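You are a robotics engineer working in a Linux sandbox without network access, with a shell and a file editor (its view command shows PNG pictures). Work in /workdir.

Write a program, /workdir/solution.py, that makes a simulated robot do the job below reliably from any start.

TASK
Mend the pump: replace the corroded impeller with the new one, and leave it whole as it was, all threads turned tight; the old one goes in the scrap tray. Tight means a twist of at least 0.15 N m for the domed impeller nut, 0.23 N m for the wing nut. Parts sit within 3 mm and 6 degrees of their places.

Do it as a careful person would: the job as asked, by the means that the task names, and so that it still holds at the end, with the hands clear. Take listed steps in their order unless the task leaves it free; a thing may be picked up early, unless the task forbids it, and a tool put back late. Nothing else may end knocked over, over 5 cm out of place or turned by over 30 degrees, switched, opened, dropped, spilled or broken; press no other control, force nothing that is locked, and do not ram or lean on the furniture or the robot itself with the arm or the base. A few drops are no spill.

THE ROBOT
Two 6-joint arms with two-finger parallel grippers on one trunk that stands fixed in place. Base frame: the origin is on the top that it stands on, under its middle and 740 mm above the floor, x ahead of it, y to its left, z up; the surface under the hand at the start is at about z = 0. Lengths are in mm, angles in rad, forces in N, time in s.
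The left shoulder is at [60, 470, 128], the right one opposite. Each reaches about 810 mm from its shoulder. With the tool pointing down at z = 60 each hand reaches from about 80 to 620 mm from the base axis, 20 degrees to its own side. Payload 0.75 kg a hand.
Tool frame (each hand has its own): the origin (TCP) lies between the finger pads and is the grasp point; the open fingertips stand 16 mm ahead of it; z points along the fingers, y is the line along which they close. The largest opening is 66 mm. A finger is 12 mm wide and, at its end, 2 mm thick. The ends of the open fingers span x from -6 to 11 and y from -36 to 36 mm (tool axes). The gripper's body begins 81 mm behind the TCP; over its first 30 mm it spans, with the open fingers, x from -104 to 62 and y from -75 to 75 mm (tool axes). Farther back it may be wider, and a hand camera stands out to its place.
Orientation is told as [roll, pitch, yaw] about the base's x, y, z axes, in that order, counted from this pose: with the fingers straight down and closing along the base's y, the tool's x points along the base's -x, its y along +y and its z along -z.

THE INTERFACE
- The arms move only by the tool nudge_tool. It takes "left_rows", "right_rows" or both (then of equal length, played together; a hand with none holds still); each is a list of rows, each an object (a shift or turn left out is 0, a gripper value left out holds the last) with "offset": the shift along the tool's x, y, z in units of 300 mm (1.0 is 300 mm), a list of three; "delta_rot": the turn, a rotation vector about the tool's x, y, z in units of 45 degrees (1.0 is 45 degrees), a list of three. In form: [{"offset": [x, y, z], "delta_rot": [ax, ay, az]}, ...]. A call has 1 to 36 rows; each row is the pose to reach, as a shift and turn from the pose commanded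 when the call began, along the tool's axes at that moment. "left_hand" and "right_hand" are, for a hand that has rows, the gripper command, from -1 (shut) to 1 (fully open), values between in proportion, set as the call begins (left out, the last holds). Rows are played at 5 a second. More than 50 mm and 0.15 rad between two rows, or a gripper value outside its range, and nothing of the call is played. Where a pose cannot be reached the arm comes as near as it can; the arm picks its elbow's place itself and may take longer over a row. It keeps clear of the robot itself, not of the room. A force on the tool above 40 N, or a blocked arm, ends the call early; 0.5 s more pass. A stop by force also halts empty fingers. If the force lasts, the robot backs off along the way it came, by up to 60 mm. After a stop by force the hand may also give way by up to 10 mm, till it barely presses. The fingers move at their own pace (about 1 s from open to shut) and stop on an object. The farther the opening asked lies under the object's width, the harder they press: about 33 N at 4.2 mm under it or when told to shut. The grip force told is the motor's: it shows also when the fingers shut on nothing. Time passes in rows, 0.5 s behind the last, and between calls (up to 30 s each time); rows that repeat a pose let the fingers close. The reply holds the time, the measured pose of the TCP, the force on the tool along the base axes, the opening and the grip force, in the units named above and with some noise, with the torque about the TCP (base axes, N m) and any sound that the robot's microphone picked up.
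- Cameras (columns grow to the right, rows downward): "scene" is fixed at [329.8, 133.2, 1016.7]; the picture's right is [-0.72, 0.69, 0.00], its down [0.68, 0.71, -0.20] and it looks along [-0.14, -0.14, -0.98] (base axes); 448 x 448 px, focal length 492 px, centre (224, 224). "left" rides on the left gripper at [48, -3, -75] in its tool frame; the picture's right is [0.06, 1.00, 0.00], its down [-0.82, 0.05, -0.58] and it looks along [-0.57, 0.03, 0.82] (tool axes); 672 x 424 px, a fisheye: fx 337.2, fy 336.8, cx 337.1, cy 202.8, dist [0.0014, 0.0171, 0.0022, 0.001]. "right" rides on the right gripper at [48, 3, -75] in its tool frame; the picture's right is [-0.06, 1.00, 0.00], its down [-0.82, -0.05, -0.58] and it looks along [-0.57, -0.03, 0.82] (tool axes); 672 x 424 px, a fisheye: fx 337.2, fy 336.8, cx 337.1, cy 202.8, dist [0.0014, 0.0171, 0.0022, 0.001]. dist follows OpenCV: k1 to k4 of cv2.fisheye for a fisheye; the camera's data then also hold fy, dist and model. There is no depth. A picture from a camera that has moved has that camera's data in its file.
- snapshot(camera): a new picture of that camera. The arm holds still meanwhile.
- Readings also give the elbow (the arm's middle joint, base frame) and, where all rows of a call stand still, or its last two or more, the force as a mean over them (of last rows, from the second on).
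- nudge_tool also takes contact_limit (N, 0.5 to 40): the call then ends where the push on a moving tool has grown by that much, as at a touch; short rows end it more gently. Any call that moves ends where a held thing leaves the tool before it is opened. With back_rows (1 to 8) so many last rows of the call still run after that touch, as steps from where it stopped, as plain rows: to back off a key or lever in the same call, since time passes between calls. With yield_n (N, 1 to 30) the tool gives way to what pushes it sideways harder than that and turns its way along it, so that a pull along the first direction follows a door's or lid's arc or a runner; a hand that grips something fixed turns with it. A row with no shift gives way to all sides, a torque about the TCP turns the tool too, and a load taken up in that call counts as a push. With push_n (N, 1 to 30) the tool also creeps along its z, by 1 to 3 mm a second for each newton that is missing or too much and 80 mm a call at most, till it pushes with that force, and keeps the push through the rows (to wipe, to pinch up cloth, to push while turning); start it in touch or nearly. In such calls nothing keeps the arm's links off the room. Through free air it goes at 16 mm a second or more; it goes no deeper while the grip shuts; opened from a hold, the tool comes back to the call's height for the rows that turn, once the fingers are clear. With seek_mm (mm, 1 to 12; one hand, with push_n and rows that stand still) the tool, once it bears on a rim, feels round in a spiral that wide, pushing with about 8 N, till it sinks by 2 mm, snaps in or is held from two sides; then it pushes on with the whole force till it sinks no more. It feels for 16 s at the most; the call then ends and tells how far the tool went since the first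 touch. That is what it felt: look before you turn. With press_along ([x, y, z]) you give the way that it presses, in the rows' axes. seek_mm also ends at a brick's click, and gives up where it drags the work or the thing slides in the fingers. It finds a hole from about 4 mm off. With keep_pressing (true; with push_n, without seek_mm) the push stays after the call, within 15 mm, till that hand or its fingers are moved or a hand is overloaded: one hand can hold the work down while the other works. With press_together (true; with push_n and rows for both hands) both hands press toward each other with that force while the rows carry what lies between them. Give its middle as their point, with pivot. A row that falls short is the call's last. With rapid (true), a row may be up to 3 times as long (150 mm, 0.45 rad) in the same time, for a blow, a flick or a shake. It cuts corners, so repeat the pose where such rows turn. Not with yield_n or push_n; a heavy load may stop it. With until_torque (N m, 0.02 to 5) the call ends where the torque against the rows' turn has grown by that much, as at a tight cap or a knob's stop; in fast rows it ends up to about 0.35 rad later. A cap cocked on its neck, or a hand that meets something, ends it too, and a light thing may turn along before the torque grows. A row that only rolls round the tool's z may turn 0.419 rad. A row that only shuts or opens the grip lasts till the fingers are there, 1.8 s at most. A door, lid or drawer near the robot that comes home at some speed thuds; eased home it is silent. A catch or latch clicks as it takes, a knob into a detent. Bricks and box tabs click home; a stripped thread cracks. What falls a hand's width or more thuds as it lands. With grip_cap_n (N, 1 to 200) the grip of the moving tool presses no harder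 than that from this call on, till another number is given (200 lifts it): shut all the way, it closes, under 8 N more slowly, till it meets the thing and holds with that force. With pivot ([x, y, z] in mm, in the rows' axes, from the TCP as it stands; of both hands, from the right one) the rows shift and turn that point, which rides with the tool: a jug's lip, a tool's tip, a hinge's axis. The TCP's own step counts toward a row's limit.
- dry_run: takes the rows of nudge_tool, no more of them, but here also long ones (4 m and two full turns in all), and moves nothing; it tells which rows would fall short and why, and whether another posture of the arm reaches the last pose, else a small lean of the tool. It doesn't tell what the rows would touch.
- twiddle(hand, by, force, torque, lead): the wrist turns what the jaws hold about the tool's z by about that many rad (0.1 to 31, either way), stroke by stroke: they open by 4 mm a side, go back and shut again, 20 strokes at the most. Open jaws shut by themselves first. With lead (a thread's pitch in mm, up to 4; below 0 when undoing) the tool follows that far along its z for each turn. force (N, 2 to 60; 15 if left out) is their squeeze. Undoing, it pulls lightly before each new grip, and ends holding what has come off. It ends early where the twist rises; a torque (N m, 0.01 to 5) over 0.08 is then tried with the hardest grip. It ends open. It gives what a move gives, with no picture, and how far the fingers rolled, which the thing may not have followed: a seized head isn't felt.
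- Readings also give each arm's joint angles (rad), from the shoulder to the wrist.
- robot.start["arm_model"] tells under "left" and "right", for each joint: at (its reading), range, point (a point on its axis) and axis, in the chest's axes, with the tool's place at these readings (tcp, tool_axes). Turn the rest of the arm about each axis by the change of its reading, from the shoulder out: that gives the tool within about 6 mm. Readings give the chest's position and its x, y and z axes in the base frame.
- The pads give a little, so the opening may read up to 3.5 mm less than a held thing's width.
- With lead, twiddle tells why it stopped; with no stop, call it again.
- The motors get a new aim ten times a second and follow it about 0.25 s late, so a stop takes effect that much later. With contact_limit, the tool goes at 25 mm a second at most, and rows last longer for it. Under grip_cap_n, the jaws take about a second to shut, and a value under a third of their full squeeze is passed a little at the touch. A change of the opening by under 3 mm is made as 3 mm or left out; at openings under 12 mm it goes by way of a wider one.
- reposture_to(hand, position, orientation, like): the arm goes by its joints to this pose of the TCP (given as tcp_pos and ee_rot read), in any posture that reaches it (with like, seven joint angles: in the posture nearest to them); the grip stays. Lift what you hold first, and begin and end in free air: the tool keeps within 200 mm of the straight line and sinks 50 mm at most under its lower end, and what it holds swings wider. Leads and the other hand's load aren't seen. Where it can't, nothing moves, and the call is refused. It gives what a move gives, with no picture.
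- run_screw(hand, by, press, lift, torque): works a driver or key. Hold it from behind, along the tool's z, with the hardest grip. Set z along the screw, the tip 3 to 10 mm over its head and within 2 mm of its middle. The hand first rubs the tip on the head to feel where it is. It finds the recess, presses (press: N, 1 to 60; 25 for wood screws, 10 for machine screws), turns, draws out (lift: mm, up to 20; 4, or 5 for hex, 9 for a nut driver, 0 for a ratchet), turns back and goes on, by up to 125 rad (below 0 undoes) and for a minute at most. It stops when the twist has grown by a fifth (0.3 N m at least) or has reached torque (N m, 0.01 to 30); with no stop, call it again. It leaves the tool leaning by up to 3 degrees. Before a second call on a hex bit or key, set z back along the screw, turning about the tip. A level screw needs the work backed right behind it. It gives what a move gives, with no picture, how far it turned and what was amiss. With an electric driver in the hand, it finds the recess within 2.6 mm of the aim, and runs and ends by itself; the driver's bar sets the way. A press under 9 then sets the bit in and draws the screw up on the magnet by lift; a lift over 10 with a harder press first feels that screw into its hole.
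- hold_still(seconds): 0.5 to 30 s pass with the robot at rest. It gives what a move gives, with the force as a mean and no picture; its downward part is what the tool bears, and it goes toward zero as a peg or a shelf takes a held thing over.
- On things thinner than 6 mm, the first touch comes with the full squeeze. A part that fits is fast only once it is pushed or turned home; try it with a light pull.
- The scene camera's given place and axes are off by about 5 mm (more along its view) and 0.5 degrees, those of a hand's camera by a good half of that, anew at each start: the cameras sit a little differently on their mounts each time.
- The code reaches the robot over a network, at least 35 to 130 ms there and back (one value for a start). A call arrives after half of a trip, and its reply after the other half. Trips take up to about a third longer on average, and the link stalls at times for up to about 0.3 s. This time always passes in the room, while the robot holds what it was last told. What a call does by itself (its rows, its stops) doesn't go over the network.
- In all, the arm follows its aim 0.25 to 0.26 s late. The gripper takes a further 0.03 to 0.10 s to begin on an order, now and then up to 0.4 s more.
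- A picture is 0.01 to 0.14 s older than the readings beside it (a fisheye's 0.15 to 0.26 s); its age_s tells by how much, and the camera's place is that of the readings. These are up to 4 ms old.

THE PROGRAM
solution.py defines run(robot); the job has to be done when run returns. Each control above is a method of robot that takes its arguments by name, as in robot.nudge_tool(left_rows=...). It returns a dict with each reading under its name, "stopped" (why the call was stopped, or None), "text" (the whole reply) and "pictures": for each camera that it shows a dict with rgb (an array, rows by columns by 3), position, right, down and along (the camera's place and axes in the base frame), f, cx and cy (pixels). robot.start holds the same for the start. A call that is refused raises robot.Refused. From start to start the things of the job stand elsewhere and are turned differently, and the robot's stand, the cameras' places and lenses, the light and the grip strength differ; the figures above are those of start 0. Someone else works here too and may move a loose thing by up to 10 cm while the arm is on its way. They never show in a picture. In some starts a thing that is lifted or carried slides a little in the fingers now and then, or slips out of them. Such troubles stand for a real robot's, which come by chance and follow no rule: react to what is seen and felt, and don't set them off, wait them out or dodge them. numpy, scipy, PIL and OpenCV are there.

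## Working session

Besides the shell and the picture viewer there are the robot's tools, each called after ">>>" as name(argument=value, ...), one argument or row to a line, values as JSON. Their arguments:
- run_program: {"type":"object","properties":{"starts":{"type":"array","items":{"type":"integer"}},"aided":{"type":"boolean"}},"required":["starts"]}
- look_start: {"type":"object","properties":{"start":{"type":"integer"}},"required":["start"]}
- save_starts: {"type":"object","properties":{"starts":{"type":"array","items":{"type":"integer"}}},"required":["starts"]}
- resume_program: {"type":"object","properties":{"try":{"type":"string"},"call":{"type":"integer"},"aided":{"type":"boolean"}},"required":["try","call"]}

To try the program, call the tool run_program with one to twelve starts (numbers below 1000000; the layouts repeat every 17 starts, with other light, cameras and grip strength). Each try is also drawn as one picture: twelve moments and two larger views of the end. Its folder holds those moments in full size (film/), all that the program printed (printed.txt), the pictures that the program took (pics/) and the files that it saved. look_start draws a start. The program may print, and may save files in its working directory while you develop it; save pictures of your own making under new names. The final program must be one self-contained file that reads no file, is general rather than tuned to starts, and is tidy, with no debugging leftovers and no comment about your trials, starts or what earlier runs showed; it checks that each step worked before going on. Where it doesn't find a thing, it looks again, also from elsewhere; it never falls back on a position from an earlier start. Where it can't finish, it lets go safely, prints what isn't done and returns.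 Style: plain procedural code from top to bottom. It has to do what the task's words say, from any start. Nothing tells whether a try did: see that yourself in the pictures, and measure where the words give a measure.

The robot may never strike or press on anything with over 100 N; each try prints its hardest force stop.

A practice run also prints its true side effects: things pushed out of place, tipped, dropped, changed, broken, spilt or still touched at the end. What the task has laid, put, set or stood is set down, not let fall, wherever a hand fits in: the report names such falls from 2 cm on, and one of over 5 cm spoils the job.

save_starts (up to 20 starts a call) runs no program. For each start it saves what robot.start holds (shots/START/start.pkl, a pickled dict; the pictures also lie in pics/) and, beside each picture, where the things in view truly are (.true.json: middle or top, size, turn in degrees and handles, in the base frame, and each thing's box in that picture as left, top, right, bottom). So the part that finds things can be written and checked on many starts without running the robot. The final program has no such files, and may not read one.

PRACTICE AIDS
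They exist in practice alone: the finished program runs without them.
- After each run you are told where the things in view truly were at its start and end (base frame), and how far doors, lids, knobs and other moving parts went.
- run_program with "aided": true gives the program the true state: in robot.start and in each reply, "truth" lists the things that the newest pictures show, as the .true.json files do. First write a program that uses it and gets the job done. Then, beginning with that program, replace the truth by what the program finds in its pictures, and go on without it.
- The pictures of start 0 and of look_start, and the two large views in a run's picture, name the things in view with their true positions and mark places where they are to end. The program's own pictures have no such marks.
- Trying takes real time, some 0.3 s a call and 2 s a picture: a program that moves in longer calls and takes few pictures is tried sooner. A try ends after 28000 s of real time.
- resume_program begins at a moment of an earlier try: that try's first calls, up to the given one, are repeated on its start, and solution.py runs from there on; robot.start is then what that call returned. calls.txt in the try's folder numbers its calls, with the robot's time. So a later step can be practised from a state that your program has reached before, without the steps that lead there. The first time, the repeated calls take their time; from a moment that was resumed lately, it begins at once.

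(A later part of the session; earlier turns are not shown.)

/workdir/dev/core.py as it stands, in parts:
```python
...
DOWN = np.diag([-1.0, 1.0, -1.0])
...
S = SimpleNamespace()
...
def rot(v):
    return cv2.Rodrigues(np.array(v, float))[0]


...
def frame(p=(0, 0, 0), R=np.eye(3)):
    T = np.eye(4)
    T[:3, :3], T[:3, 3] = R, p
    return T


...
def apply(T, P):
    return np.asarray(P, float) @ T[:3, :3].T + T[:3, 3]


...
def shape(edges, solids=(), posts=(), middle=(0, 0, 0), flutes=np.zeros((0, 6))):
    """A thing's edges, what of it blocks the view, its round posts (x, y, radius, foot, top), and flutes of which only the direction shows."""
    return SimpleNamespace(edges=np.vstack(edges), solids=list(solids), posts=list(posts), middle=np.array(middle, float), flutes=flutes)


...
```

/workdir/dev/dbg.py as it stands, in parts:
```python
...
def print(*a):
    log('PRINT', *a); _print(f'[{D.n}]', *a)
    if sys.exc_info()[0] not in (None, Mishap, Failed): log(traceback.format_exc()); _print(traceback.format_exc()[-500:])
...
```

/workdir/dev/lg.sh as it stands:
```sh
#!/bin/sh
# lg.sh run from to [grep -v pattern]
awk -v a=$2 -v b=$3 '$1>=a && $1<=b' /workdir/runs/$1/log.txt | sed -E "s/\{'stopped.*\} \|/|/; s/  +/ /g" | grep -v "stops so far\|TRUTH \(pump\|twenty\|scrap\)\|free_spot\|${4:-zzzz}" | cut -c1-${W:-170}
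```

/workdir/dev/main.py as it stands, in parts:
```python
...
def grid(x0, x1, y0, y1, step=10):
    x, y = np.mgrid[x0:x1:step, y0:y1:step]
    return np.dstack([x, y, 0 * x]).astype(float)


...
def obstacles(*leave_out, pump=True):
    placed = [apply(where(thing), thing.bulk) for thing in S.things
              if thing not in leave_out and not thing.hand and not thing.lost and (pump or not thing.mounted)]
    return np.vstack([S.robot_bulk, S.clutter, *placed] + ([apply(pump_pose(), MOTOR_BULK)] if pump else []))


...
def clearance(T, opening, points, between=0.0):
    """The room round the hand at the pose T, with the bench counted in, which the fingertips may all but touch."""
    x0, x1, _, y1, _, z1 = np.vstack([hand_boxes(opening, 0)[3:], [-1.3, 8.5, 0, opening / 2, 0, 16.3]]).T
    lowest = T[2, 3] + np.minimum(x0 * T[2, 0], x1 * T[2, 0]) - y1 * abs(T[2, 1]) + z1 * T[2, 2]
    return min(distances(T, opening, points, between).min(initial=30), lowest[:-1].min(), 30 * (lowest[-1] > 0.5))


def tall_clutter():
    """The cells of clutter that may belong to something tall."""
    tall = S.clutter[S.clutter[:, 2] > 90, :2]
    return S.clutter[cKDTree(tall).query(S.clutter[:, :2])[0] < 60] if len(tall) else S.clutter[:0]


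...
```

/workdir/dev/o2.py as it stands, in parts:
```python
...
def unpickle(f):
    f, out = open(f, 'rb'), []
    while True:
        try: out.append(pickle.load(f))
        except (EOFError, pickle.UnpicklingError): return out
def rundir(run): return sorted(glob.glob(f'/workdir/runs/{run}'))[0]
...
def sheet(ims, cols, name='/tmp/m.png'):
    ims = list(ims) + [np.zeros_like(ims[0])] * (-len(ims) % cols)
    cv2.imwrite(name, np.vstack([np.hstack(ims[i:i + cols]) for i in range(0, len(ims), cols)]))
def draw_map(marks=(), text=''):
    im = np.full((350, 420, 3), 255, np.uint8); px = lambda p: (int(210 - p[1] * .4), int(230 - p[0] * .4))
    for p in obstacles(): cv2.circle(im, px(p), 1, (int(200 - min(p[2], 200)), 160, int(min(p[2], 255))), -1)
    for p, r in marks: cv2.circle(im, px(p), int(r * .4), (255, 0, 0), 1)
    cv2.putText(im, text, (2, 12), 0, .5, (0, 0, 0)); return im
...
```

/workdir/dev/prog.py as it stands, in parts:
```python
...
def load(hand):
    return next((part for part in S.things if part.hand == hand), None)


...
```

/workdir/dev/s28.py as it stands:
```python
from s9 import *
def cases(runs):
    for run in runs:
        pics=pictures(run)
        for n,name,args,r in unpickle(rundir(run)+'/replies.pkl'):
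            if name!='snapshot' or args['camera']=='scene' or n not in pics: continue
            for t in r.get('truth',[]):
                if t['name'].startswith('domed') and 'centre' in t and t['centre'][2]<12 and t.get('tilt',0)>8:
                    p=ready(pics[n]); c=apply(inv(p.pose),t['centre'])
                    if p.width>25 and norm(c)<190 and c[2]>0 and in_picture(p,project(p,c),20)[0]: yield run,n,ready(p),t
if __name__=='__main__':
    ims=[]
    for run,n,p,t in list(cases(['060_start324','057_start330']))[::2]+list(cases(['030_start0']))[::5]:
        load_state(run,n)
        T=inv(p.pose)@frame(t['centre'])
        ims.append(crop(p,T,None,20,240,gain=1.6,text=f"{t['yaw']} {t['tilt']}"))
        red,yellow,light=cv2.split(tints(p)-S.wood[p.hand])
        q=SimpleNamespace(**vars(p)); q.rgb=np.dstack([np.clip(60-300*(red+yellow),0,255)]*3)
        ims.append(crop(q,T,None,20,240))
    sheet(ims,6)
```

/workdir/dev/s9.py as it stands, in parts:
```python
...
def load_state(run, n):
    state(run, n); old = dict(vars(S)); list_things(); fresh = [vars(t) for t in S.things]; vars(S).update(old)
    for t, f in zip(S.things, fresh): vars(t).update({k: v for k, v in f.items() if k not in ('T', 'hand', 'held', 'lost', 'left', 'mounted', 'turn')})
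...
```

```bash
cd /workdir/dev; cat core.py | sed -n 360,690p
```

```text
def best_shifts(pic, T, thing, reach, keep=1):
    """Slide a thing's outline over the picture: the best matches, each as (merit, pose)."""
    M = np.vstack([in_view(pic, T, thing), in_view(pic, T, thing, facing_flutes)])
    if len(M) < 12:
        return []
    some, size = M[::1 + len(M) // 200], 2 * reach + 1
    padded = cv2.copyMakeBorder(grain(pic), reach, reach, reach, reach, cv2.BORDER_CONSTANT)
    merit = sum(padded[v:v + size, u:u + size] @ way for (u, v), way in strokes(pic, T, some)) / len(some)
    out, middle = [], apply(T, thing.middle)
    for _ in range(keep):
        v, u = np.unravel_index(merit.argmax(), merit.shape)
        ray = sight(pic, project(pic, middle) + [u - reach, v - reach])[0]
        out.append((merit[v, u] * np.sqrt(len(M)), frame(ray * norm(middle) - middle) @ T))
        merit[max(v - 4, 0):v + 5, max(u - 4, 0):u + 5] = -1
    return out


def search(pic, guesses, thing, reach, spread, tries=4):
    """The best fit of a thing near any of the guessed poses (in the camera's axes)."""
    found = sorted((m for T in guesses for m in best_shifts(pic, T, thing, reach, 2)), key=lambda m: -m[0])
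    fits = [refine(pic, T, thing, spread, (4, 3, 2, 1.5, 1, 1, 1)) for _, T in found[:tries]]
    return max(fits, key=lambda f: f.merit, default=SimpleNamespace(T=guesses[0], score=0.0, count=0, merit=0.0))


# ---------------------------------------------------------------- the arms
# S.x holds, for each arm, six joint offsets, two sags and six errors of the camera's mount; then the pump's x, y and yaw.

def forward(hand, q):
    """The tool's pose at these joint angles, and its Jacobian."""
    arm = S.arms[hand]
    T, axes = S.chest, []
    for axis, point, turn in zip(arm.axes, arm.points, q - arm.at):
        axes.append((T[:3, :3] @ axis, apply(T, point)))
        T = T @ twist(np.r_[0, 0, 0, axis * turn], point)
    T = T @ arm.tool
    a, p = np.array(axes).transpose(1, 0, 2)
    return T, np.hstack([np.cross(a, T[:3, 3] - p), a]).T


def read_joints(hand):
    """Joint angles from the pose reading, which is finer than the joints' own."""
    goal = read_pose(hand)
    q = np.array(S.now[hand + '_joint angles'])[JOINTS]
    weights = np.array([1, 1, 1, 100, 100, 100])
    for _ in range(3):
        T, J = forward(hand, q)
        J = J * weights[:, None]
        q = q + np.linalg.solve(J.T @ J + 100 * np.eye(6), J.T @ (gap(T, goal) * weights))
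    return q


def read_pose(hand):
    return frame(S.now[hand + '_tcp_pos'], Rotation.from_euler('xyz', S.now[hand + '_ee_rot']).as_matrix() @ DOWN)


def true_pose(hand, q, x):
    """The tool's pose and Jacobian at these readings, with the joints' offsets and sag."""
    own = x[14 * HANDS.index(hand):]
    q = q + own[:6]
    lever = forward(hand, q)[1][2, 1:3] / 400
    return forward(hand, q + np.r_[0, own[6:8] * lever, 0, 0, 0])


def mount(hand, x):
    return twist(x[14 * HANDS.index(hand) + 8:][:6], S.arms[hand].mount[:3, 3]) @ S.arms[hand].mount


def camera_pose(pic, x):
    read = pic.told @ inv(S.arms[pic.hand].mount)
    return true_pose(pic.hand, pic.q, x)[0] @ inv(forward(pic.hand, pic.q)[0]) @ read @ mount(pic.hand, x)


def tool(hand):
    return true_pose(hand, S.arms[hand].q, S.x)[0]


def pump_pose(x=None):
    x = S.x if x is None else x
    return upright([x[28], x[29], 0], x[30])


def foresee(expect, c):
    """How the pose expect(x) changes with the calibration, as twists about c."""
    T = expect(S.x)
    back = inv(T)
    steps = np.diag(np.where(np.diag(S.P) > 0.1, 1e-2, 1e-4))
    return T, np.array([untwist(back @ expect(S.x + e), c) / e.sum() for e in steps]).T


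def learn(expect, fit, c, slack):
    """Take a fitted pose into the calibration (an iterated Kalman step)."""
    noise = inv(fit.info + np.diag([1e-3] * 3 + [1.0] * 3)) + np.diag(np.square(slack))
    before = S.x
    for _ in range(2):
        T, H = foresee(expect, c)
        gain = S.P @ H.T @ inv(H @ S.P @ H.T + noise)
        S.x = before + gain @ (untwist(inv(T) @ fit.T, c) + H @ (S.x - before))
    S.P = S.P - gain @ H @ S.P


def solve_arm(hand, goal, q):
    """The readings at which the tool truly stands at the goal, going on from q; None if that leads too near a joint's limit."""
    low, high = S.arms[hand].limits.T
    low, high = np.minimum(low + [0.04, 0.04, 0.17, 0.04, 0.04, 0.04], q - 0.001), np.maximum(high - 0.04, q + 0.001)
    for _ in range(25):
        T, J = true_pose(hand, q, S.x)
        miss = gap(T, goal)
        if norm(miss[:3]) < 0.02 and norm(miss[3:]) < 1e-4:
            return q if ((q > low) & (q < high)).all() else None
        step = np.linalg.lstsq(J, miss, rcond=None)[0]
        q = q + step * min(1, 0.4 / np.abs(step).max())
    return None


def call(control, **arguments):
    reply = getattr(S.robot, control)(**arguments)
    S.now.update(reply)
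    for hand in HANDS:
        S.arms[hand].q = read_joints(hand)
    return reply


def as_row(T):
    return {'offset': (T[:3, 3] / 300).tolist(), 'delta_rot': (rotvec(T[:3, :3]) / (PI / 4)).tolist()}


def nudge(hand, rows, aim, opening=None, **options):
    """Play rows that end at the joint angles `aim`, and check that the hand got through and still has its load."""
    if opening is not None:
        options[hand + '_hand'] = float(np.clip(opening / 33 - 1, -1, 1))
    reply = call('nudge_tool', **{hand + '_rows': rows}, **options)
    S.arms[hand].aim = aim
    stopped = reply['stopped'] or next((key for key in reply if 'out of reach' in key), None)
    if stopped:
        lose_aim(hand)
    check_load(hand)
    if stopped:
        raise Mishap(stopped)
    return reply


def send(hand, aims, **options):
    """Command these joint angles in turn, with rows put in where a step would be too long."""
    arm = S.arms[hand]
    steps = [arm.aim]
    for aim in aims:
        step = gap(forward(hand, steps[-1])[0], forward(hand, aim)[0])
        steps += list(np.linspace(steps[-1], aim, int(max(norm(step[:3]) / 45, norm(step[3:]) / 0.14)) + 2)[1:])
    for i in range(1, len(steps), 36):
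        back, some = inv(forward(hand, arm.aim)[0]), steps[i:i + 36]
        reply = nudge(hand, [as_row(back @ forward(hand, aim)[0]) for aim in some], some[-1], **options)
    return reply


def play(hand, path, free=True, **options):
    """Lead the joints through a path, each commanded ahead by its droop and friction, and learn these from where they end."""
    arm = S.arms[hand]
    start, last, aims, side = arm.q, arm.q, [arm.aim], np.zeros(6)
    for point in path:
        going = np.abs(point - last) > 0.0007
        side, last = np.where(going, np.sign(point - last), side), np.where(going, point, last)
        aims.append(np.where(going, point + arm.lead[:, 0] + side * arm.lead[:, 1], aims[-1]))
    reply = send(hand, aims[1:], **options)
    if free and norm(forward(hand, arm.q)[1][:3] @ (arm.aim - arm.q - arm.lead[:, 0])) > 25:
        if norm(reply[hand + '_wrist_force']) < 10:
            aim_anew(hand)
        raise Mishap(f'the {hand} hand does not get where it is sent')
    arm.doubt[:, 0, 0] += 3e-4 ** 2 + (0.008 * np.abs(arm.q - start)[:5].max()) ** 2
    for j in np.flatnonzero(side) if free else []:
        H = np.array([1, side[j]])
        gain = arm.doubt[j] @ H / (H @ arm.doubt[j] @ H + 1.3e-3 ** 2)
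        arm.lead[j] += gain * (arm.aim[j] - arm.q[j] - H @ arm.lead[j])
        arm.doubt[j] -= np.outer(gain, H @ arm.doubt[j])
    arm.lead[:, 1] = np.clip(arm.lead[:, 1], 0.3 * FRICTION, 1.8 * FRICTION)
    return reply


def relax(hand, rows=1, **options):
    """Command the pose that the hand has, so that it presses on nothing."""
    arm = S.arms[hand]
    return send(hand, [arm.q + arm.lead[:, 0]] * rows, **options)


def lose_aim(hand):
    """After a stop the commanded pose is known only roughly."""
    arm = S.arms[hand]
    arm.aim = arm.q + arm.lead[:, 0]
    arm.doubt[:, 0, 0] += 0.01 ** 2


def aim_anew(hand):
    """Command the present pose outright, so that the commanded pose is known again."""
    arm, aim = S.arms[hand], S.arms[hand].q
    call('reposture_to', hand=hand, position=S.now[hand + '_tcp_pos'], orientation=S.now[hand + '_ee_rot'], like=S.now[hand + '_joint angles'])
    arm.lead[:, 0] = aim - arm.q
    lose_aim(hand)


def route(hand, goal, step, start=None, q=None):
    """Joint angles along the straight way to the goal, rolling whichever way the wrist allows; None if there is none."""
    start = tool(hand) if start is None else start
    q = S.arms[hand].q if q is None else q
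    D = start[:3, :3].T @ goal[:3, :3]
    roll = np.arctan2(D[1, 0] - D[0, 1], D[0, 0] + D[1, 1])
    tip = rotvec(D @ rot([0, 0, -roll]))
    shift = goal[:3, 3] - start[:3, 3]
    for roll in (roll, roll - np.copysign(2 * PI, roll)):
        n = int(max(norm(shift) / step, np.hypot(norm(tip), roll) / 0.11)) + 1
        path = [q]
        for s in np.arange(1, n + 1) / n:
            between = frame(start[:3, 3] + s * shift, start[:3, :3] @ rot(s * tip) @ rot([0, 0, s * roll]))
            path.append(solve_arm(hand, between, path[-1]))
            if path[-1] is None:
                break
        else:
            return path[1:]
    return None


def move(hand, goal, step=30.0, **options):
    """Go straight to the goal."""
    path = route(hand, goal, step)
    if path is None:
        raise Mishap(f'the {hand} arm cannot reach {goal[:3, 3].round()}')
    return play(hand, path + path[-1:] * (2 if len(path) > 1 else 1), **options)


def trim(hand, goal, deep, point=(0, 0, 15)):
    """Correct until a point of the tool is over its goal, and within `deep` of its height. The fine part falls to few joints, as each one sticks."""
    arm = S.arms[hand]
    for slack in (0, 0, 0.1, 0.2, 0.4, 0.6, 0.8):
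        T, J = true_pose(hand, arm.q, S.x)
        miss, low = apply(goal, point) - apply(T, point), deep + 1.5 * slack
        if norm(S.now[hand + '_wrist_force']) > 16:
            return
        if norm(miss[:2]) > 3.5 or abs(miss[2]) > 5 or norm(gap(T, goal)[3:]) > 0.03:
            move(hand, goal, 8)
        elif norm(miss[:2]) > 0.6 + slack or abs(miss[2]) > low:
            joints = [3, 4, 1][:2 + int(abs(miss[2]) > low)]
            swing = (J[:3] + np.cross(J[3:].T, T[:3, :3] @ point).T)[:len(joints), joints]
            step = np.zeros(6)
            step[joints] = np.linalg.solve(swing.T @ swing + 100 * np.eye(len(joints)), swing.T @ miss[:len(joints)])
            play(hand, [arm.q + 0.8 * step] * 2)
        else:
            return


def spin(hand):
    """Which way the last joint turns when the tool rolls forward."""
    T, J = forward(hand, S.arms[hand].q)
    return np.sign(J[3:, 5] @ T[:3, 2])


def roll(hand, angle, pitch=0.0, step=0.39, wait=0, **options):
    """Roll the tool about its z, following a thread of this pitch; a positive angle screws in."""
    arm = S.arms[hand]
    n = int(abs(angle) / step) + 1
    lead = pitch / (2 * PI)
    rows = [{'offset': [0, 0, a * lead / 300], 'delta_rot': [0, 0, a * 4 / PI]} for a in np.arange(1, n + 1) * angle / n]
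    goal = forward(hand, arm.aim)[0] @ upright([0, 0, angle * lead], angle)
    aim = arm.aim + [0, 0, 0, 0, 0, spin(hand) * angle]
    for _ in range(2):
        T, J = forward(hand, aim)
        aim = aim + np.linalg.solve(J, gap(T, goal))
    return nudge(hand, [{}] * wait + rows, aim, **options)


def wake(robot):
    S.robot, S.now, S.arms = robot, dict(robot.start), {}
    S.chest = frame(np.round(S.now['chest position']), squared(np.array(S.now['chest axes']).T))
    for hand in HANDS:
        model = S.now['arm_model'][hand]
        axes, points, at, limits = (np.array(model[k], float)[JOINTS] for k in ('axis', 'point', 'at', 'range'))
        S.arms[hand] = SimpleNamespace(axes=axes / norm(axes, axis=1)[:, None], points=points, at=at, limits=limits,
                                       q=at, aim=at, lead=np.c_[np.zeros(6), FRICTION],
                                       doubt=np.array([np.diag([0.01, 0.3 * f]) ** 2 for f in FRICTION]),
                                       tool=frame(model['tcp'], squared(np.array(model['tool_axes']).T)),
                                       mount=inv(read_pose(hand)) @ picture(S.now['pictures'][hand]).told)
        S.arms[hand].q = S.arms[hand].aim = read_joints(hand)
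    S.x, S.dice = np.zeros(31), np.random.default_rng(0)
    S.P = np.diag(np.square(2 * [0.015, 0.015, 0.02, 0.05, 0.05, 0.06, 0.01, 0.01, 2.5, 2.5, 2.5, 0.005, 0.005, 0.005] + [30, 30, 0.2]))
    S.calibrated = {hand: calibrate_mount(picture(S.now['pictures'][hand], hand)) for hand in HANDS}


def calibrate_mount(pic):
    """Find how the camera sits on the hand from the outline of the open fingers."""
    fingers = finger_edges(pic.width)
    pic.blocks = []
    fit = search(pic, [frame([0, 0, dz]) @ inv(pic.mount) for dz in (-4, 0, 4)], fingers, 22, [3, 3, 3, 0.006, 0.006, 0.006])
    if fit.score > 0.6:
        learn(lambda x: inv(mount(pic.hand, x)), fit, fingers.middle, [0.1, 0.1, 0.1, 0.002, 0.002, 0.002])
    return fit.score > 0.6


# ---------------------------------------------------------------- the parts
# The pump's frame: origin on the bench under the shaft, x along the studs, y toward the outlet.

STUD = 58.0
BOLTS = [(a * 55, b * 50.2) for a in (-1, 1) for b in (-1, 1)]
MOTOR = shape([loop(corners(-66.5, 66.5, -61.7, 61.7), z, 24) for z in (0, 6)] + [lozenge(85)[::2]]
              + [loop(arc(c, 6.8, 0, 6, -PI / 6, 11 * PI / 6)[:, :2], 12.2, 2) for c in BOLTS],
              [prism(corners(-66.5, 66.5, -61.7, 61.7), -5, 6, -0.3), drum(O, 44, 6, 85), prism(lozenge(0)[::4], 85, 96),
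               prism(corners(-19, 19, -61, -40), 28, 72)], middle=(0, 0, 125))
CASING = shape([lozenge(28.7), arc(O, 17.6, 56.5, 50), arc(O, 13.9, 56.5, 44), loop(corners(-3.1, 3.1, -43.6, -30), 29.8, 4)],
               [prism(lozenge(0)[::4], 0, 6), prism(lozenge(0)[::4], 25.5, 28.7), drum(O, 42, 0, 28.7), drum(O, 17.6, 28, 56.5),
                prism(corners(-10, 10, 40, 66), 5, 25), drum((STUD, 0), 9, 0, 31), drum((-STUD, 0), 9, 0, 31)],
               [(0, 0, 17.6, 31, 55)], (0, 0, 40))
WING_HUB = shape([arc(O, 8.4, 10.0, 24)], [drum(O, 8.5, 0, 10), prism(corners(-17, 17, -2, 2), 4, 22)], middle=(0, 0, 10))
STUDS = [(STUD, 0), (-STUD, 0)]
FLANGE = shape([lozenge(96, 41.6, 10.8), arc(O, 41.3, 96, 80), arc(O, 35.45, 97.6, 80)] + [arc(c, 2.9, 138.1, 12) for c in STUDS],
               [drum(c, 4, 96, 137.3, -0.3) for c in STUDS], [(*c, 4, 98, 137) for c in STUDS])
SHAFT = shape([arc(O, 13.6, 107.2, 30), arc(O, 6.1, 125.7, 20), arc(O, 2.9, 137.5, 12)],
              [drum(O, 6.1, 96, 125.7, -0.3), drum(O, 4, 96, 136.7, -0.3)], [(0, 0, 6.1, 108, 124.7), (0, 0, 4, 127.7, 136.5)])
EAR = [(5.8, 10.0), (12.3, 21.9), (16.8, 20.7), (16.7, 12.3), (10.9, 4.2)]
WING_NUT = shape([arc(O, r, z, n) for r, n in ((8.3, 40), (4.2, 24)) for z in (0, 10)]
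                 + [repeated(chain([(x, y, z) for x, z in EAR], 7), 2) for y in (-1.65, 1.65)]
                 + [repeated(line((x, -1.65, z), (x, 1.65, z), 3), 2) for x, z in EAR[1:4]],
                 [drum(O, 8.3, 0, 10, -0.3)] + [solid([(s * x, y, z) for x, z in EAR for y in (-1.65, 1.65)], -0.3) for s in (-1, 1)],
                 [(0, 0, 8.3, 0, 10)], (0, 0, 10))
DOMED_NUT = shape([arc(O, 10.0, 0, 40), arc(O, 4.2, 0, 44), arc(O, 10.1, 12.8, 40), arc(O, 8.6, 16.6, 40), arc(O, 8, 19, 4)],
                  [drum(O, 10.1, 0, 12.8, -0.3), drum(O, 8.6, 12, 16.6, -0.3)], [(0, 0, 10.1, 0, 12.8)], (0, 0, 10),
                  repeated(line((10.1, 0, 1.5), (10.1, 0, 12.5), 6), 36))
VANE = np.array([(12.0, 0.25, 10.3), (16.55, 4.35, 10.3), (19.45, 11.85, 10.3), (18.05, 19.6, 10.3)])
KEYWAY = shape([chain([(x, y, 20.3) for x, y in ((6, 3), (8.4, 3), (8.4, 0), (8.4, -3), (6, -3))], 5)], middle=(0, 0, 20))
BORE = np.vstack([KEYWAY.edges, arc(O, 6.7, 20.3, 24, 0.46, 2 * PI - 0.46)])
IMPELLER = shape([arc(O, 27.55, 3, 70), arc(O, 27.55, 0, 70), arc(O, 11.2, 20.3, 44), BORE, BORE * [1, 1, 0, 1, 1, 1]]
                 + [repeated(chain(VANE, 4) + s * np.pad(np.cross(chain(VANE, 4)[:, 3:], [0, 0, 1.2]), ((0, 0), (0, 3))), 6) for s in (-1, 1)],
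                 [drum(O, 11.2, 0, 20.3, -0.3), drum(O, 27.55, 0, 3, -0.3)], [(0, 0, 11.2, 10, 20)], (0, 0, 10))
```

```bash
cd /workdir/dev; tail -25 ../runs/098_start374/log.txt | cut -c1-220; cat s47.py; cat dbg.py
```

```text
 643 1196.3          TRUTH wing nut (140.0, -128.0, 138.0, -53.0, 0)
 643 1197.3    - stroke wing nut 0.12 0.12 => 0.04 left 0.01pi r [ 136.2 -126.9  146.4] yaw -51.9 lean 0.1 q6 2.21 F [0.2, -0.8, 1.5] T [-0.18, 0.07, 0.04] w 15.6 g 33.2
 644 1197.3          TRUTH wing nut (140.0, -128.0, 138.0, -60.0, 0)
 644 1198.2    - stroke wing nut 0.12 0.12 => 0.17 left -0.03pi r [ 136.2 -126.9  146.4] yaw -59.0 lean 0.1 q6 2.34 F [-0.2, -1.1, 2.4] T [-0.11, 0.02, 0.17] w 15.6 g 33.4
 646 1203.2    - shut_on right 15.70 => None r [ 136.  -126.6  146.6] yaw 119.2 lean 0.2 q6 -0.77 F [0.6, 1.3, -0.1] T [-0.1, 0.13, 0.0] w 15.6 g 33.5
 647 1203.2          TRUTH wing nut (140.0, -128.0, 138.0, -64.0, 0)
 647 1204.2    - stroke wing nut 0.12 0.12 => 0.18 left -0.07pi r [ 135.9 -126.4  146.6] yaw 112.9 lean 0.4 q6 -0.67 F [-1.0, -0.2, -0.5] T [-0.01, 0.01, 0.18] w 15.8 g 33.0
 648 1204.2          TRUTH wing nut (140.0, -128.0, 138.0, -65.0, 0)
 648 1205.1    - stroke wing nut 0.12 0.12 => 0.18 left -0.11pi r [ 136.  -126.7  146.6] yaw 106.0 lean 0.1 q6 -0.54 F [-0.3, 0.9, -0.1] T [0.04, -0.02, 0.18] w 15.8 g 33.0
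 649 1205.1          TRUTH wing nut (140.0, -128.0, 138.0, -66.0, 0)
 649 1206.2    - stroke wing nut 0.12 0.12 => 0.18 left -0.15pi r [ 135.9 -126.4  146.6] yaw 99.1 lean 0.3 q6 -0.42 F [-0.7, 0.9, -0.9] T [0.01, 0.0, 0.18] w 15.8 g 32.5
 650 1207.1    - stroke wing nut 0.12 0.12 => 0.14 left -0.18pi r [ 136.  -126.9  146.7] yaw 92.1 lean 0.2 q6 -0.30 F [0.0, 0.3, 0.5] T [0.03, -0.03, 0.14] w 15.8 g 33.1
 651 1208.1    - stroke wing nut 0.12 0.12 => 0.17 left -0.22pi r [ 135.9 -126.3  146.7] yaw 85.2 lean 0.3 q6 -0.18 F [1.0, 0.0, -0.3] T [0.01, -0.01, 0.17] w 15.6 g 33.3
 652 1208.1          TRUTH wing nut (140.0, -128.0, 138.0, -69.0, 0)
 652 1209.1    - stroke wing nut 0.12 0.12 => 0.27 left -0.26pi r [ 136.  -126.2  146.7] yaw 78.9 lean 0.3 q6 -0.07 F [1.5, 1.0, -0.2] T [-0.04, -0.08, 0.27] w 15.6 g 33.3
 653 1209.1          TRUTH wing nut (140.0, -128.0, 138.0, -74.0, 0)
 653 1210.0    - stroke wing nut 0.12 0.12 => 0.36 left -0.30pi r [ 136.  -126.3  146.9] yaw 71.9 lean 0.2 q6 0.05 F [1.8, 2.2, 0.7] T [0.07, 0.05, 0.36] w 15.8 g 33.6
 654 1210.0          TRUTH wing nut (140.0, -128.0, 138.0, -79.0, 0)
 654 1211.0    - stroke wing nut 0.12 0.12 => 0.43 left -0.34pi r [ 136.2 -126.2  146.9] yaw 65.2 lean 0.3 q6 0.17 F [3.0, 2.3, 0.1] T [0.08, 0.17, 0.43] w 16.1 g 32.7
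 657 1214.2        TRUTH wing nut (140.0, -12.0, 138.0, -65.0, 0)
 657 1214.2    fit WING_NUT pic657 score 0.62 n 197 [ 135.5 -128.5  130.4] yaw 100.3 lean 0.8 off 
 657 1214.2  - back_on_pump pic657 wing nut => True 
 658 1215.6  - travel left [310.1 399.5 320. ] yaw -0.0 lean 0.0 => None | l [311.  398.5 319. ] yaw -0.1 lean 0.1 q6 0.26 F [0.6, 0.0, 1.8] T [0.03, 0.02, 0.02] w 42.2 g 0.1
 659 1219.2  - travel right [ 309.9 -399.5  320. ] yaw -0.0 lean 0.0 => None | r [ 308.6 -401.1  319.5] yaw 0.5 lean 1.0 q6 0.21 F [-1.0, 0.2, -2.2] T [0.01, -0.03, -0.01] w 42.0 g 0.0
 660 1219.2  PRINT The pump is mended.
from s28 import *
np.set_printoptions(precision=0, suppress=True)
runs = sorted(glob.glob('/workdir/runs/097_*') + glob.glob('/workdir/runs/067_*') + glob.glob('/workdir/runs/061_*'))
trace = []
def fake_play(hand, path, free=True, **o):
    trace.extend(true_pose(hand, q, S.x)[0] @ S.old.held for q in path); S.arms[hand].q = path[-1]
prog.play = fake_play
ims = []
for rd in runs:
    run = rd.split('/')[-1]
    st = {s[1]: s for s in unpickle(rd + '/states.pkl')}
    if 5 not in st: continue
    load_state(run, st[5][0]); part = S.old; trace.clear()
    floor = np.array([*S.tray.T[:2, 3], 4]); hand = min(HANDS, key=lambda hand: norm(shoulder(hand) - floor))
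    hold, _ = plan(part, hand, floor)
    if hold is None: print(run, 'no direct plan'); continue
    T0 = raised(where(part) @ hold.T, 31)
    S.arms[hand].q = way_to(hand, T0)[-1]; part.hand, part.held, part.mounted = hand, inv(hold.T), False
    S.now = {hand + '_width': 22}
    T = target_now(part, floor); t0 = time.time()
    over_the_wall(hand, raised(T, 41) @ inv(part.held))
    if not trace: print(run, 'NO WAY'); continue
    P = np.array([t[:3, 3] for t in trace]); Q = apply(inv(S.tray.T), P)
    out = np.maximum(abs(Q[:, 0]) - 75, abs(Q[:, 1]) - 65)
    print(run, hand, f'{time.time() - t0:.1f}s rows {len(P)} nearest high point outside the tray by {out[P[:, 2] > 54].min():.0f}; length {norm(np.diff(P, axis=0), axis=1).sum():.0f}')
    im = draw_map(text=run)
    for p in P: cv2.circle(im, (int(210 - p[1] * .4), int(230 - p[0] * .4)), 2, (0, 0, 255) if p[2] > 54 else (255, 0, 0), -1)
    ims.append(im[60:300, 40:380])
sheet(ims[-17:], 4)


# ---------------------------------------------------------------- debugging (never in the final program)
import pickle, sys, time, traceback
np.set_printoptions(precision=1, suppress=True, linewidth=190)
RESUME = None
D = SimpleNamespace(n=0, truth={}, step=-1, depth=0, pics=0, verbose=0, last=None)
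_print = print
_log = open('log.txt', 'a', buffering=1)
def log(*a): _print(f"{D.n:4d} {S.now['t']:6.1f} " + '  ' * D.depth, *a, file=_log)
def print(*a):
    log('PRINT', *a); _print(f'[{D.n}]', *a)
    if sys.exc_info()[0] not in (None, Mishap, Failed): log(traceback.format_exc()); _print(traceback.format_exc()[-500:])
def pose_text(T): return f'{T[:3, 3]} yaw {np.degrees(heading(T)):.1f} lean {np.degrees(np.arccos(min(abs(T[2, 2]), 1))):.1f}'
def text_of(a):
    if isinstance(a, SimpleNamespace): return getattr(a, 'name', None) or (f'pic{getattr(a, "n", "")}' if hasattr(a, 'rgb') else 'ns')
    if isinstance(a, np.ndarray): return pose_text(a) if a.shape == (4, 4) else str(a)
    if isinstance(a, (list, tuple, set)): return '[' + ', '.join(map(text_of, a)) + ']' if len(a) < 4 else f'[{len(a)}]'
    if isinstance(a, float): return f'{a:.2f}'
    if isinstance(a, dict): return ''
    return getattr(a, '__name__', None) or str(a)
def show(h):
    r = S.now
    return f"{h[0]} {pose_text(tool(h))} q6 {S.arms[h].q[5]:.2f} F {r[h+'_wrist_force']} T {r[h+'_torque']} w {r[h+'_width']} g {r[h+'_gripper_force']}"
def note_truth(reply):
    for t in reply.get('truth', []):
        if 'centre' not in t: continue
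        v = (*t['centre'], t['yaw'], t.get('tilt'))
        known = D.truth.setdefault(t['name'], [])
        if v not in known[-3:]:
            known.append(v); log('      TRUTH', t['name'], v)
class Counted:
    def __init__(self, robot): self.robot, self.start, self.Refused = robot, robot.start, robot.Refused
    def __getattr__(self, name):
        def f(**a):
            r = getattr(self.robot, name)(**a); D.n += 1
            pickle.dump((D.n, name, a, {k: v for k, v in r.items() if k not in ('pictures', 'text')}), open('replies.pkl', 'ab'))
            note_truth(r)
            more = [l for l in r['text'].split('\n') if not l.startswith(('t:', 'left', 'right', 'chest', 'stops so far'))] if name != 'snapshot' else []
            if r.get('stopped') or more: log('      !!', r.get('stopped'), more)
            return r
        return f
_wake, _list_things, _persist, _snapshot, _search, _run = wake, list_things, persist, snapshot, search, run
def wake(robot):
    if RESUME: robot.start['pictures'] = pickle.load(open('/workdir/dev/startpics.pkl', 'rb'))
    _wake(Counted(robot)); note_truth(robot.start)
def list_things():
    _list_things()
    if RESUME:
        f = open(f'/workdir/runs/{RESUME[0]}/states.pkl', 'rb')
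        while True:
            n, step, st = pickle.load(f)
            if n == RESUME[1]: break
        fresh = [vars(t) for t in S.things]
        st.setdefault('scenes', [None]); st.setdefault('dice', S.dice); vars(S).update(st); [vars(a).setdefault('grip', 0) for a in S.arms.values()]; D.n, D.skip = n, RESUME[2] if len(RESUME) > 2 else step
        for t, f in zip(S.things, fresh):
            vars(t).update({k: v for k, v in f.items() if k not in ('T', 'hand', 'held', 'lost', 'left', 'mounted', 'turn', 'tried') or k not in vars(t)})
def persist(step, *a):
    if step is overview: return S.scenes[-1] if RESUME and D.step < D.skip else _persist(step)
    D.step += 1
    if RESUME and D.step < D.skip: return
    if RESUME and D.step == D.skip and S.scenes[0] is None:
        import glob
        first = overview_plain(); first.rgb = cv2.imread(sorted(glob.glob(f'/workdir/runs/{RESUME[0]}/pics/0*_scene.png'))[1])[:, :, ::-1]
        first.tones = cv2.GaussianBlur(16 * np.sqrt(first.rgb.astype(np.float32) + 4), (0, 0), 0.7)
        keep = [(t.mounted, t.left) for t in S.things]; S.casing.mounted = True
        fit = fit_near(first, pump_shape(), [pump_pose()], 26, [12, 12, 8, 0.005, 0.005, 0.01]); first.pose = pump_pose() @ inv(fit.T)
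        for t, k in zip(S.things, keep): t.mounted, t.left = k
        S.scenes = [first]; S.scenes.append(overview())
    if RESUME and D.step == D.skip and 'prepare' in globals(): prepare()
    if D.step >= globals().get('LAST', 99): raise SystemExit
    pickle.dump((D.n, D.step, {k: v for k, v in vars(S).items() if k not in ('robot', 'now')}), open('states.pkl', 'ab'))
    log(f'======== step {D.step}', step.__name__, *map(text_of, a), f'cpu {time.process_time():.0f}')
    return _persist(step, *a)
def overview_plain(): return snapshot('scene')
def snapshot(camera):
    pic = _snapshot(camera); pic.n = D.n
    pickle.dump({k: v for k, v in vars(pic).items() if k not in ('tones', 'grain', 'rgb', 'tints')} | dict(x=S.x.copy(), t=S.now['t']), open('pics.pkl', 'ab'))
    return pic
def search(pic, guesses, thing, reach, spread, tries=4):
    fit = _search(pic, guesses, thing, reach, spread, tries); D.last = fit
    name = next((k for k, v in globals().items() if v is thing), 'pump')
    log(f'  fit {name} pic{getattr(pic, "n", "")} score {fit.score:.2f} n {fit.count} {pose_text(pic.pose @ fit.T)} off {untwist(inv(guesses[0]) @ fit.T, thing.middle) * [1, 1, 1, 57, 57, 57] if len(guesses) == 1 else ""}')
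    if fit.count: pickle.dump((getattr(pic, 'n', 0), name, fit.T, fit.edges, fit.score), open('fits.pkl', 'ab'))
    return fit
def traced(name, enter=True, after=None):
    inner = globals()[name]
    def outer(*a, **k):
        if enter: log('>', name, *map(text_of, a)); D.depth += 1
        try: r = inner(*a, **k)
        finally: D.depth -= enter
        if after: log('<' if enter else '-', name, *([] if enter else map(text_of, a)), '=>', text_of(r), after(*a))
        return r
    outer.__name__ = name
    globals()[name] = outer
for _n in ('hunt', 'inspect', 'take', 'set_down', 'put_aside', 'unscrew', 'run_down', 'tighten_dome', 'back_off', 'release', 'hover', 'drag_out'): traced(_n)
for _n in ('newcomers', 'plan', 'plan_drag', 'free_spot', 'target_now', 'sweep', 'back_on_pump', 'see_loose', 'find', 'keyed_side'): traced(_n, False, lambda *a: '')
for _n in ('travel', 'press', 'comes_away'): traced(_n, False, lambda h, *a: '| ' + show(h))
traced('trim', False, lambda h, goal, w, p=(0, 0, 15): f'| miss {gap(tool(h) @ frame(p), goal @ frame(p)) * [1, 1, 1, 57, 57, 57]}')
traced('shut_on', False, lambda h, *a: show(h))
traced('stroke', False, lambda p, *a: f'left {p.left / PI:.2f}pi ' + show(S.main))
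traced('line_up', True, lambda p, *a: pose_text(inv(seat(p)) @ where(p)))
def run(robot):
    try: _run(robot)
    except SystemExit: pass
    except Exception:
        log(traceback.format_exc()); _print(traceback.format_exc()[-600:])
    pickle.dump((D.n, 99, {k: v for k, v in vars(S).items() if k not in ('robot', 'now')}), open('states.pkl', 'ab'))
    _print(f"end t {S.now['t']} calls {D.n} cpu {time.process_time():.0f}")
```

```bash
cd /workdir/dev; W=200 ./lg.sh 098_start381 268 292 "fit " ; ls ../runs/098_start381 ../runs/098_start381/film; grep -n "def draw_map" -A22 s*.py | head -60; grep -i leaflet ../runs/098_start381/log.txt | head
```

```text
 268 559.2 - see_loose pic268 domed nut => True 
 269 564.2 - travel left [310. 399.5 320. ] yaw -0.0 lean 0.0 => None | l [309.3 401.3 317.3] yaw 0.1 lean 1.0 q6 0.16 F [-0.9, -0.5, -1.4] T [0.06, 0.01, -0.01] w 35.0 g 0.1
 270 565.2 - travel right [ 310. -399.5 320. ] yaw -0.0 lean 0.0 => None | r [ 309.3 -400.2 319.8] yaw -0.1 lean 0.2 q6 0.35 F [-0.1, -0.3, -0.7] T [0.0, -0.03, 0.01] w 41.9 g 0.1
 271 565.2 ======== step 5 scrap corroded impeller cpu 55
 271 565.2 - plan corroded impeller right [ 322. -264.3 4. ] => [ns, 2.15] 
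 271 565.2 > take corroded impeller right ns
 272 572.1 - travel right [175.5 51.6 167.4] yaw -75.0 lean 20.6 42 => None | r [169.4 55.3 169.3] yaw -74.4 lean 20.2 q6 2.63 F [0.3, 1.1, 0.9] T [-0.01, 0.02, -0.01] w 41.9 g 0.1
 274 573.9 - travel right [172.6 56.5 150.6] yaw -75.2 lean 20.6 42 => None | r [172.7 57.5 150.9] yaw -75.3 lean 20.7 q6 2.61 F [-0.1, -0.3, 1.5] T [-0.04, 0.05, -0.01] w 41.9 g 0.0
 277 576.9 - trim right [171.1 61.6 135.6] yaw -75.3 lean 20.6 1.00 => None | miss [-0.2 0.3 0.8 -0.3 -0.5 0.3]
 278 578.5 - shut_on right 22.30 2.50 => None r [170.5 61. 134.4] yaw -75.5 lean 21.0 q6 2.60 F [0.1, -1.3, 0.8] T [-0.02, -0.04, 0.0] w 22.3 g 31.6
 280 578.5 TRUTH corroded impeller (159.0, 68.0, 140.0, -91.0, 1)
 280 581.9 - target_now corroded impeller [ 322. -264.3 4. ] => [ 322. -264.3 4. ] yaw -0.0 lean 0.0 
 281 581.9 TRUTH corroded impeller (251.0, -167.0, 59.0, -1.0, 1)
 281 588.0 - travel right [ 266.7 -171.6 71.7] yaw 13.9 lean 20.9 => None | r [ 266. -170.9 74.4] yaw 13.6 lean 20.6 q6 0.60 F [-1.5, -0.1, 3.9] T [0.25, -0.89, -0.11] w 22.3 g 32.0
 282 588.0 TRUTH corroded impeller (313.0, -259.0, 51.0, -1.0, 2)
 282 590.1 > hover corroded impeller [ 322. -264.3 4. ] yaw -0.0 lean 0.0 38
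 283 590.1 TRUTH corroded impeller (315.0, -258.0, 54.0, -1.0, 1)
 283 591.0 - travel right [ 329.5 -262.5 68.7] yaw 13.9 lean 20.9 => None | r [ 329.2 -263.2 68.5] yaw 13.5 lean 21.2 q6 0.38 F [1.2, 1.0, -1.2] T [0.04, 0.03, 0.05] w 22.3 g 31.9
 284 591.0 > set_down corroded impeller [ 322. -264.3 4. ] yaw -0.0 lean 0.0
 284 591.0 > hover corroded impeller [ 322. -264.3 4. ] yaw -0.0 lean 0.0 14
 285 591.0 TRUTH corroded impeller (316.0, -255.0, 34.0, -1.0, 1)
 285 592.9 - travel right [ 329.4 -262.6 44.9] yaw 13.5 lean 20.3 => None | r [ 329.6 -259.9 48.7] yaw 13.5 lean 19.9 q6 0.37 F [-0.2, -0.5, 0.1] T [-0.02, 0.02, -0.01] w 22.3 g 32.3
 287 592.9 TRUTH corroded impeller (316.0, -256.0, 21.0, -1.0, 1)
 288 594.9 TRUTH corroded impeller (316.0, -256.0, 18.0, -1.0, 1)
 289 596.3 TRUTH corroded impeller (316.0, -256.0, 15.0, -1.0, 1)
 290 597.7 TRUTH corroded impeller (317.0, -256.0, 14.0, -1.0, 0)
 290 599.1 - press right 4.50 => None | r [ 329.7 -260.8 28.8] yaw 13.8 lean 19.3 q6 0.35 F [0.6, -0.6, 8.8] T [-0.22, 0.04, 0.02] w 22.3 g 31.7
 290 599.1 > release corroded impeller
../runs/098_start381:
calls.txt
film
film.png
fits.pkl
log.txt
pics
pics.pkl
printed.txt
replies.pkl
solution.py
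states.pkl

../runs/098_start381/film:
00_0s.png
01_54s.png
02_115s.png
03_184s.png
04_293s.png
05_386s.png
06_565s.png
07_677s.png
08_836s.png
09_950s.png
10_1069s.png
11_1220s.png
   0    0.0        TRUTH pump leaflet (394.0, 83.0, 133.0, -84.0, 0)
 281  581.9        TRUTH pump leaflet (395.0, 83.0, 133.0, -84.0, 0)
 282  588.0        TRUTH pump leaflet (400.0, 82.0, 133.0, -83.0, 0)
```

```bash
cd /workdir/dev; grep -ln "def draw_map" *.py; grep -n "def draw_map" -A16 $(grep -l "def draw_map" *.py | head -1); grep -n "def load_state" -A14 $(grep -l "def load_state" *.py | head -1); head -20 s28.py; ls ../runs/098_start381/pics | sed -n 60,100p | tr '\n' ' '; python - <<'E'
import json,glob
f=sorted(glob.glob('/workdir/shots/*/pics/000_scene.true.json'))
for p in f:
    n=int(p.split('/')[3])
    if n%17==7:
        d=json.load(open(p)); print(p); print([t for t in (d if isinstance(d,list) else d.get('things',d)) if 'leaf' in str(t)]); break
E
```

```text
o2.py
38:def draw_map(marks=(), text=''):
39-    im = np.full((350, 420, 3), 255, np.uint8); px = lambda p: (int(210 - p[1] * .4), int(230 - p[0] * .4))
40-    for p in obstacles(): cv2.circle(im, px(p), 1, (int(200 - min(p[2], 200)), 160, int(min(p[2], 255))), -1)
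41-    for p, r in marks: cv2.circle(im, px(p), int(r * .4), (255, 0, 0), 1)
42-    cv2.putText(im, text, (2, 12), 0, .5, (0, 0, 0)); return im
43-def pictures(run):
44-    out = {}
45-    files = sorted((f for f in glob.glob(rundir(run) + '/pics/*.png') if '/000_' not in f), key=lambda f: int(f.split('/')[-1].split('_')[0]))
46-    records = unpickle(rundir(run) + '/pics.pkl'); files = files[-len(records):]
47-    for r in records:
48-        p = SimpleNamespace(**r); p.grain = p.tints = None
49-        p.file = None if 'jpg' in r else files[len(out)]
50-        p.name = f'{run}:{getattr(p, "n", len(out))}'; out[getattr(p, 'n', len(out))] = p
51-        if 'jpg' in r: p.rgb = cv2.imdecode(r['jpg'], 1); ready(p)
52-    return out if p.file else list(out.values())
53-def ready(p):
54-    if p.file: p.rgb = np.ascontiguousarray(cv2.imread(p.file)[:, :, ::-1])
47:def load_state(robot, run, n):
48-    f = open(f'/workdir/runs/{run}/states.pkl', 'rb')
49-    while True:
50-        try: k, st = pickle.load(f)
51-        except EOFError: break
52-        if k >= n: break
53-    vars(S).update(st); S.robot = Counted(robot, n); S.now = dict(robot.start)
54-_wake = wake
55-def wake(robot):
56-    _wake(Counted(robot))
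57-def see_pump(pic, thing, wide=False):
58-    expect = lambda x: inv(camera_pose(pic, x)) @ pump_pose(x)
59-    T, H = foresee(expect, thing.middle)
60-    slack = np.array([0.5, 0.5, 0.4, 0.003, 0.003, 0.003])
61-    spread = H @ S.P @ H.T + np.diag(np.square(2 * slack))
from s9 import *
def cases(runs):
    for run in runs:
        pics=pictures(run)
        for n,name,args,r in unpickle(rundir(run)+'/replies.pkl'):
            if name!='snapshot' or args['camera']=='scene' or n not in pics: continue
            for t in r.get('truth',[]):
                if t['name'].startswith('domed') and 'centre' in t and t['centre'][2]<12 and t.get('tilt',0)>8:
                    p=ready(pics[n]); c=apply(inv(p.pose),t['centre'])
                    if p.width>25 and norm(c)<190 and c[2]>0 and in_picture(p,project(p,c),20)[0]: yield run,n,ready(p),t
if __name__=='__main__':
    ims=[]
    for run,n,p,t in list(cases(['060_start324','057_start330']))[::2]+list(cases(['030_start0']))[::5]:
        load_state(run,n)
        T=inv(p.pose)@frame(t['centre'])
        ims.append(crop(p,T,None,20,240,gain=1.6,text=f"{t['yaw']} {t['tilt']}"))
        red,yellow,light=cv2.split(tints(p)-S.wood[p.hand])
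        q=SimpleNamespace(**vars(p)); q.rgb=np.dstack([np.clip(60-300*(red+yellow),0,255)]*3)
        ims.append(crop(q,T,None,20,240))
    sheet(ims,6)
208_scene.png 210_left.json 210_left.png 212_left.json 212_left.png 218_left.json 218_left.png 222_left.json 222_left.png 224_left.json 224_left.png 231_left.json 231_left.png 234_scene.json 234_scene.png 236_left.json 236_left.png 238_left.json 238_left.png 294_left.json 294_left.png 296_left.json 296_left.png 298_left.json 298_left.png 306_left.json 306_left.png 309_scene.json 309_scene.png 311_right.json 311_right.png 313_right.json 313_right.png 317_right.json 317_right.png 322_right.json 322_right.png 324_right.json 324_right.png 333_right.json 333_right.png /workdir/shots/211/pics/000_scene.true.json
[{'name': 'pump leaflet', 'centre': [394.0, 83.0, 133.0], 'size': [420.0, 193.0, 265.0], 'yaw': -84.0, 'tilt': 0, 'foot_top_z': [0.0, 265.0], 'box': [64, 10, 322, 209]}]
```

View /workdir/runs/098_start381/film.png

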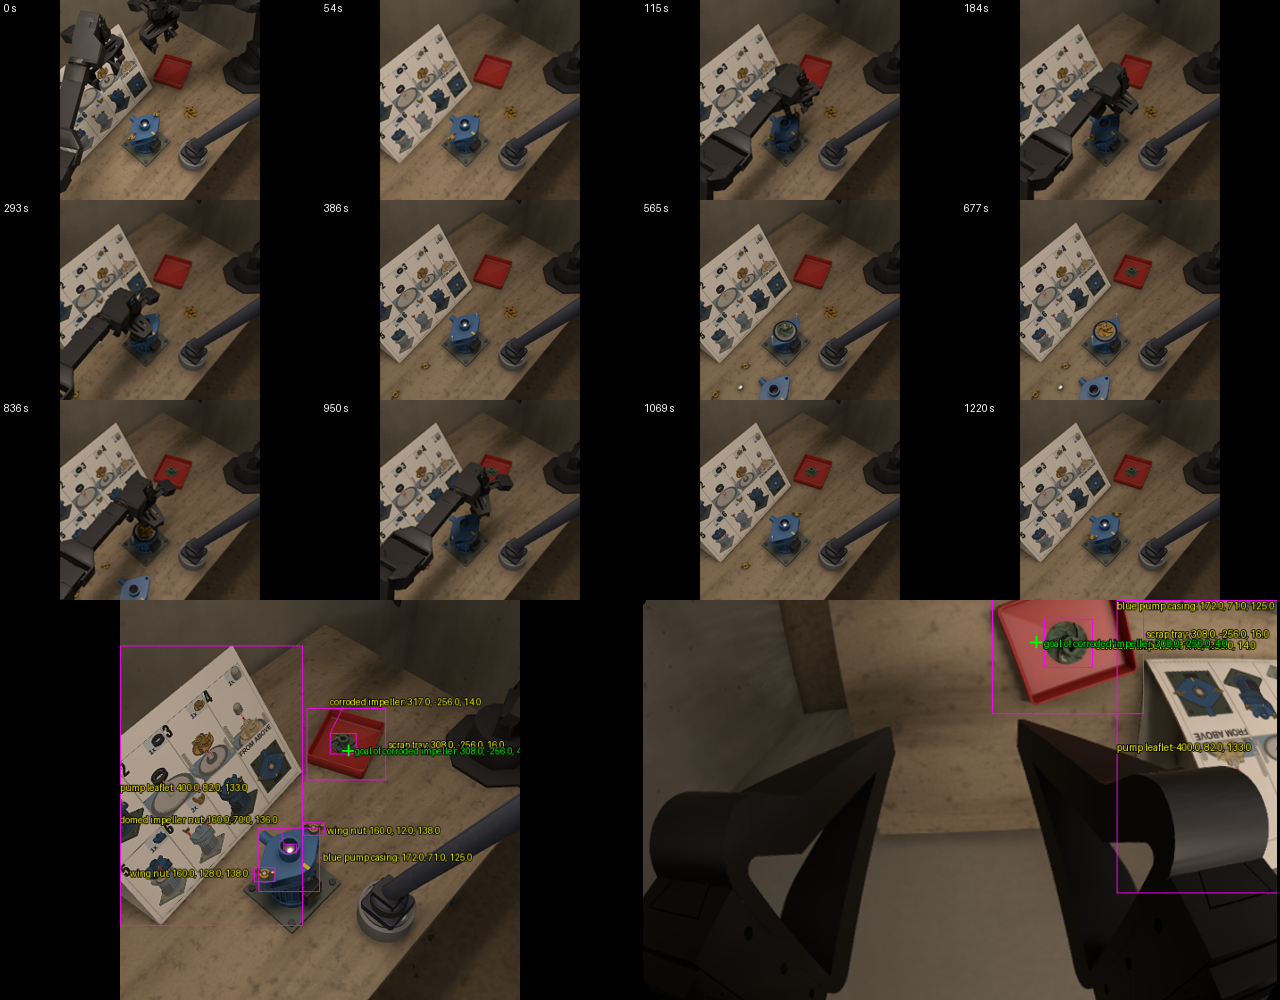

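```bash
cd /workdir/dev; cp core.py core_098.py; cp main.py main_098.py; cat > s48.py <<'E'
from s28 import *
from scipy.ndimage import distance_transform_edt
np.set_printoptions(precision=0, suppress=True)
def remap(k):
    cells = grid(-300, 560, -520, 521); taken = np.zeros(cells.shape[:2], np.uint8)
    ij = np.round((S.clutter[:, :2] - [-300, -520]) / 10).astype(int); taken[ij[:, 0], ij[:, 1]] = 1
    cells[..., 2] = np.minimum(15 + 19 * distance_transform_edt(taken, (1, k)), 270)
    S.clutter = cells[taken > 0]
if __name__ == '__main__':
    ims = []
    for run in ['098_start381', '098_start374', '098_start373', '098_start376', '098_start380', '098_start383']:
        st = {s[1]: s for s in unpickle(rundir(run) + '/states.pkl')}
        for k in (1, 3):
            load_state(run, st[5][0]); remap(k)
            im = draw_map(text=f'{run} {k} tall {len(tall_clutter())}')
            ims.append(im)
            if run == '098_start381':
                for R in (frame([266.7, -171.6, 71.7], rot([0,0,np.radians(13.9)]) @ DOWN @ rot([0, s*0.36, 0])) for s in (1,-1)):
                    print(k, clearance(R, 66, obstacles()), apply(R, [-118, 28, -88]))
    sheet(ims, 4)
E
python s48.py
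```

```text
1 20.77197633422242 [ 397. -110.  112.]
1 26.505169528301526 [ 337. -125.  196.]
3 0.0 [ 397. -110.  112.]
3 26.505169528301526 [ 337. -125.  196.]
```

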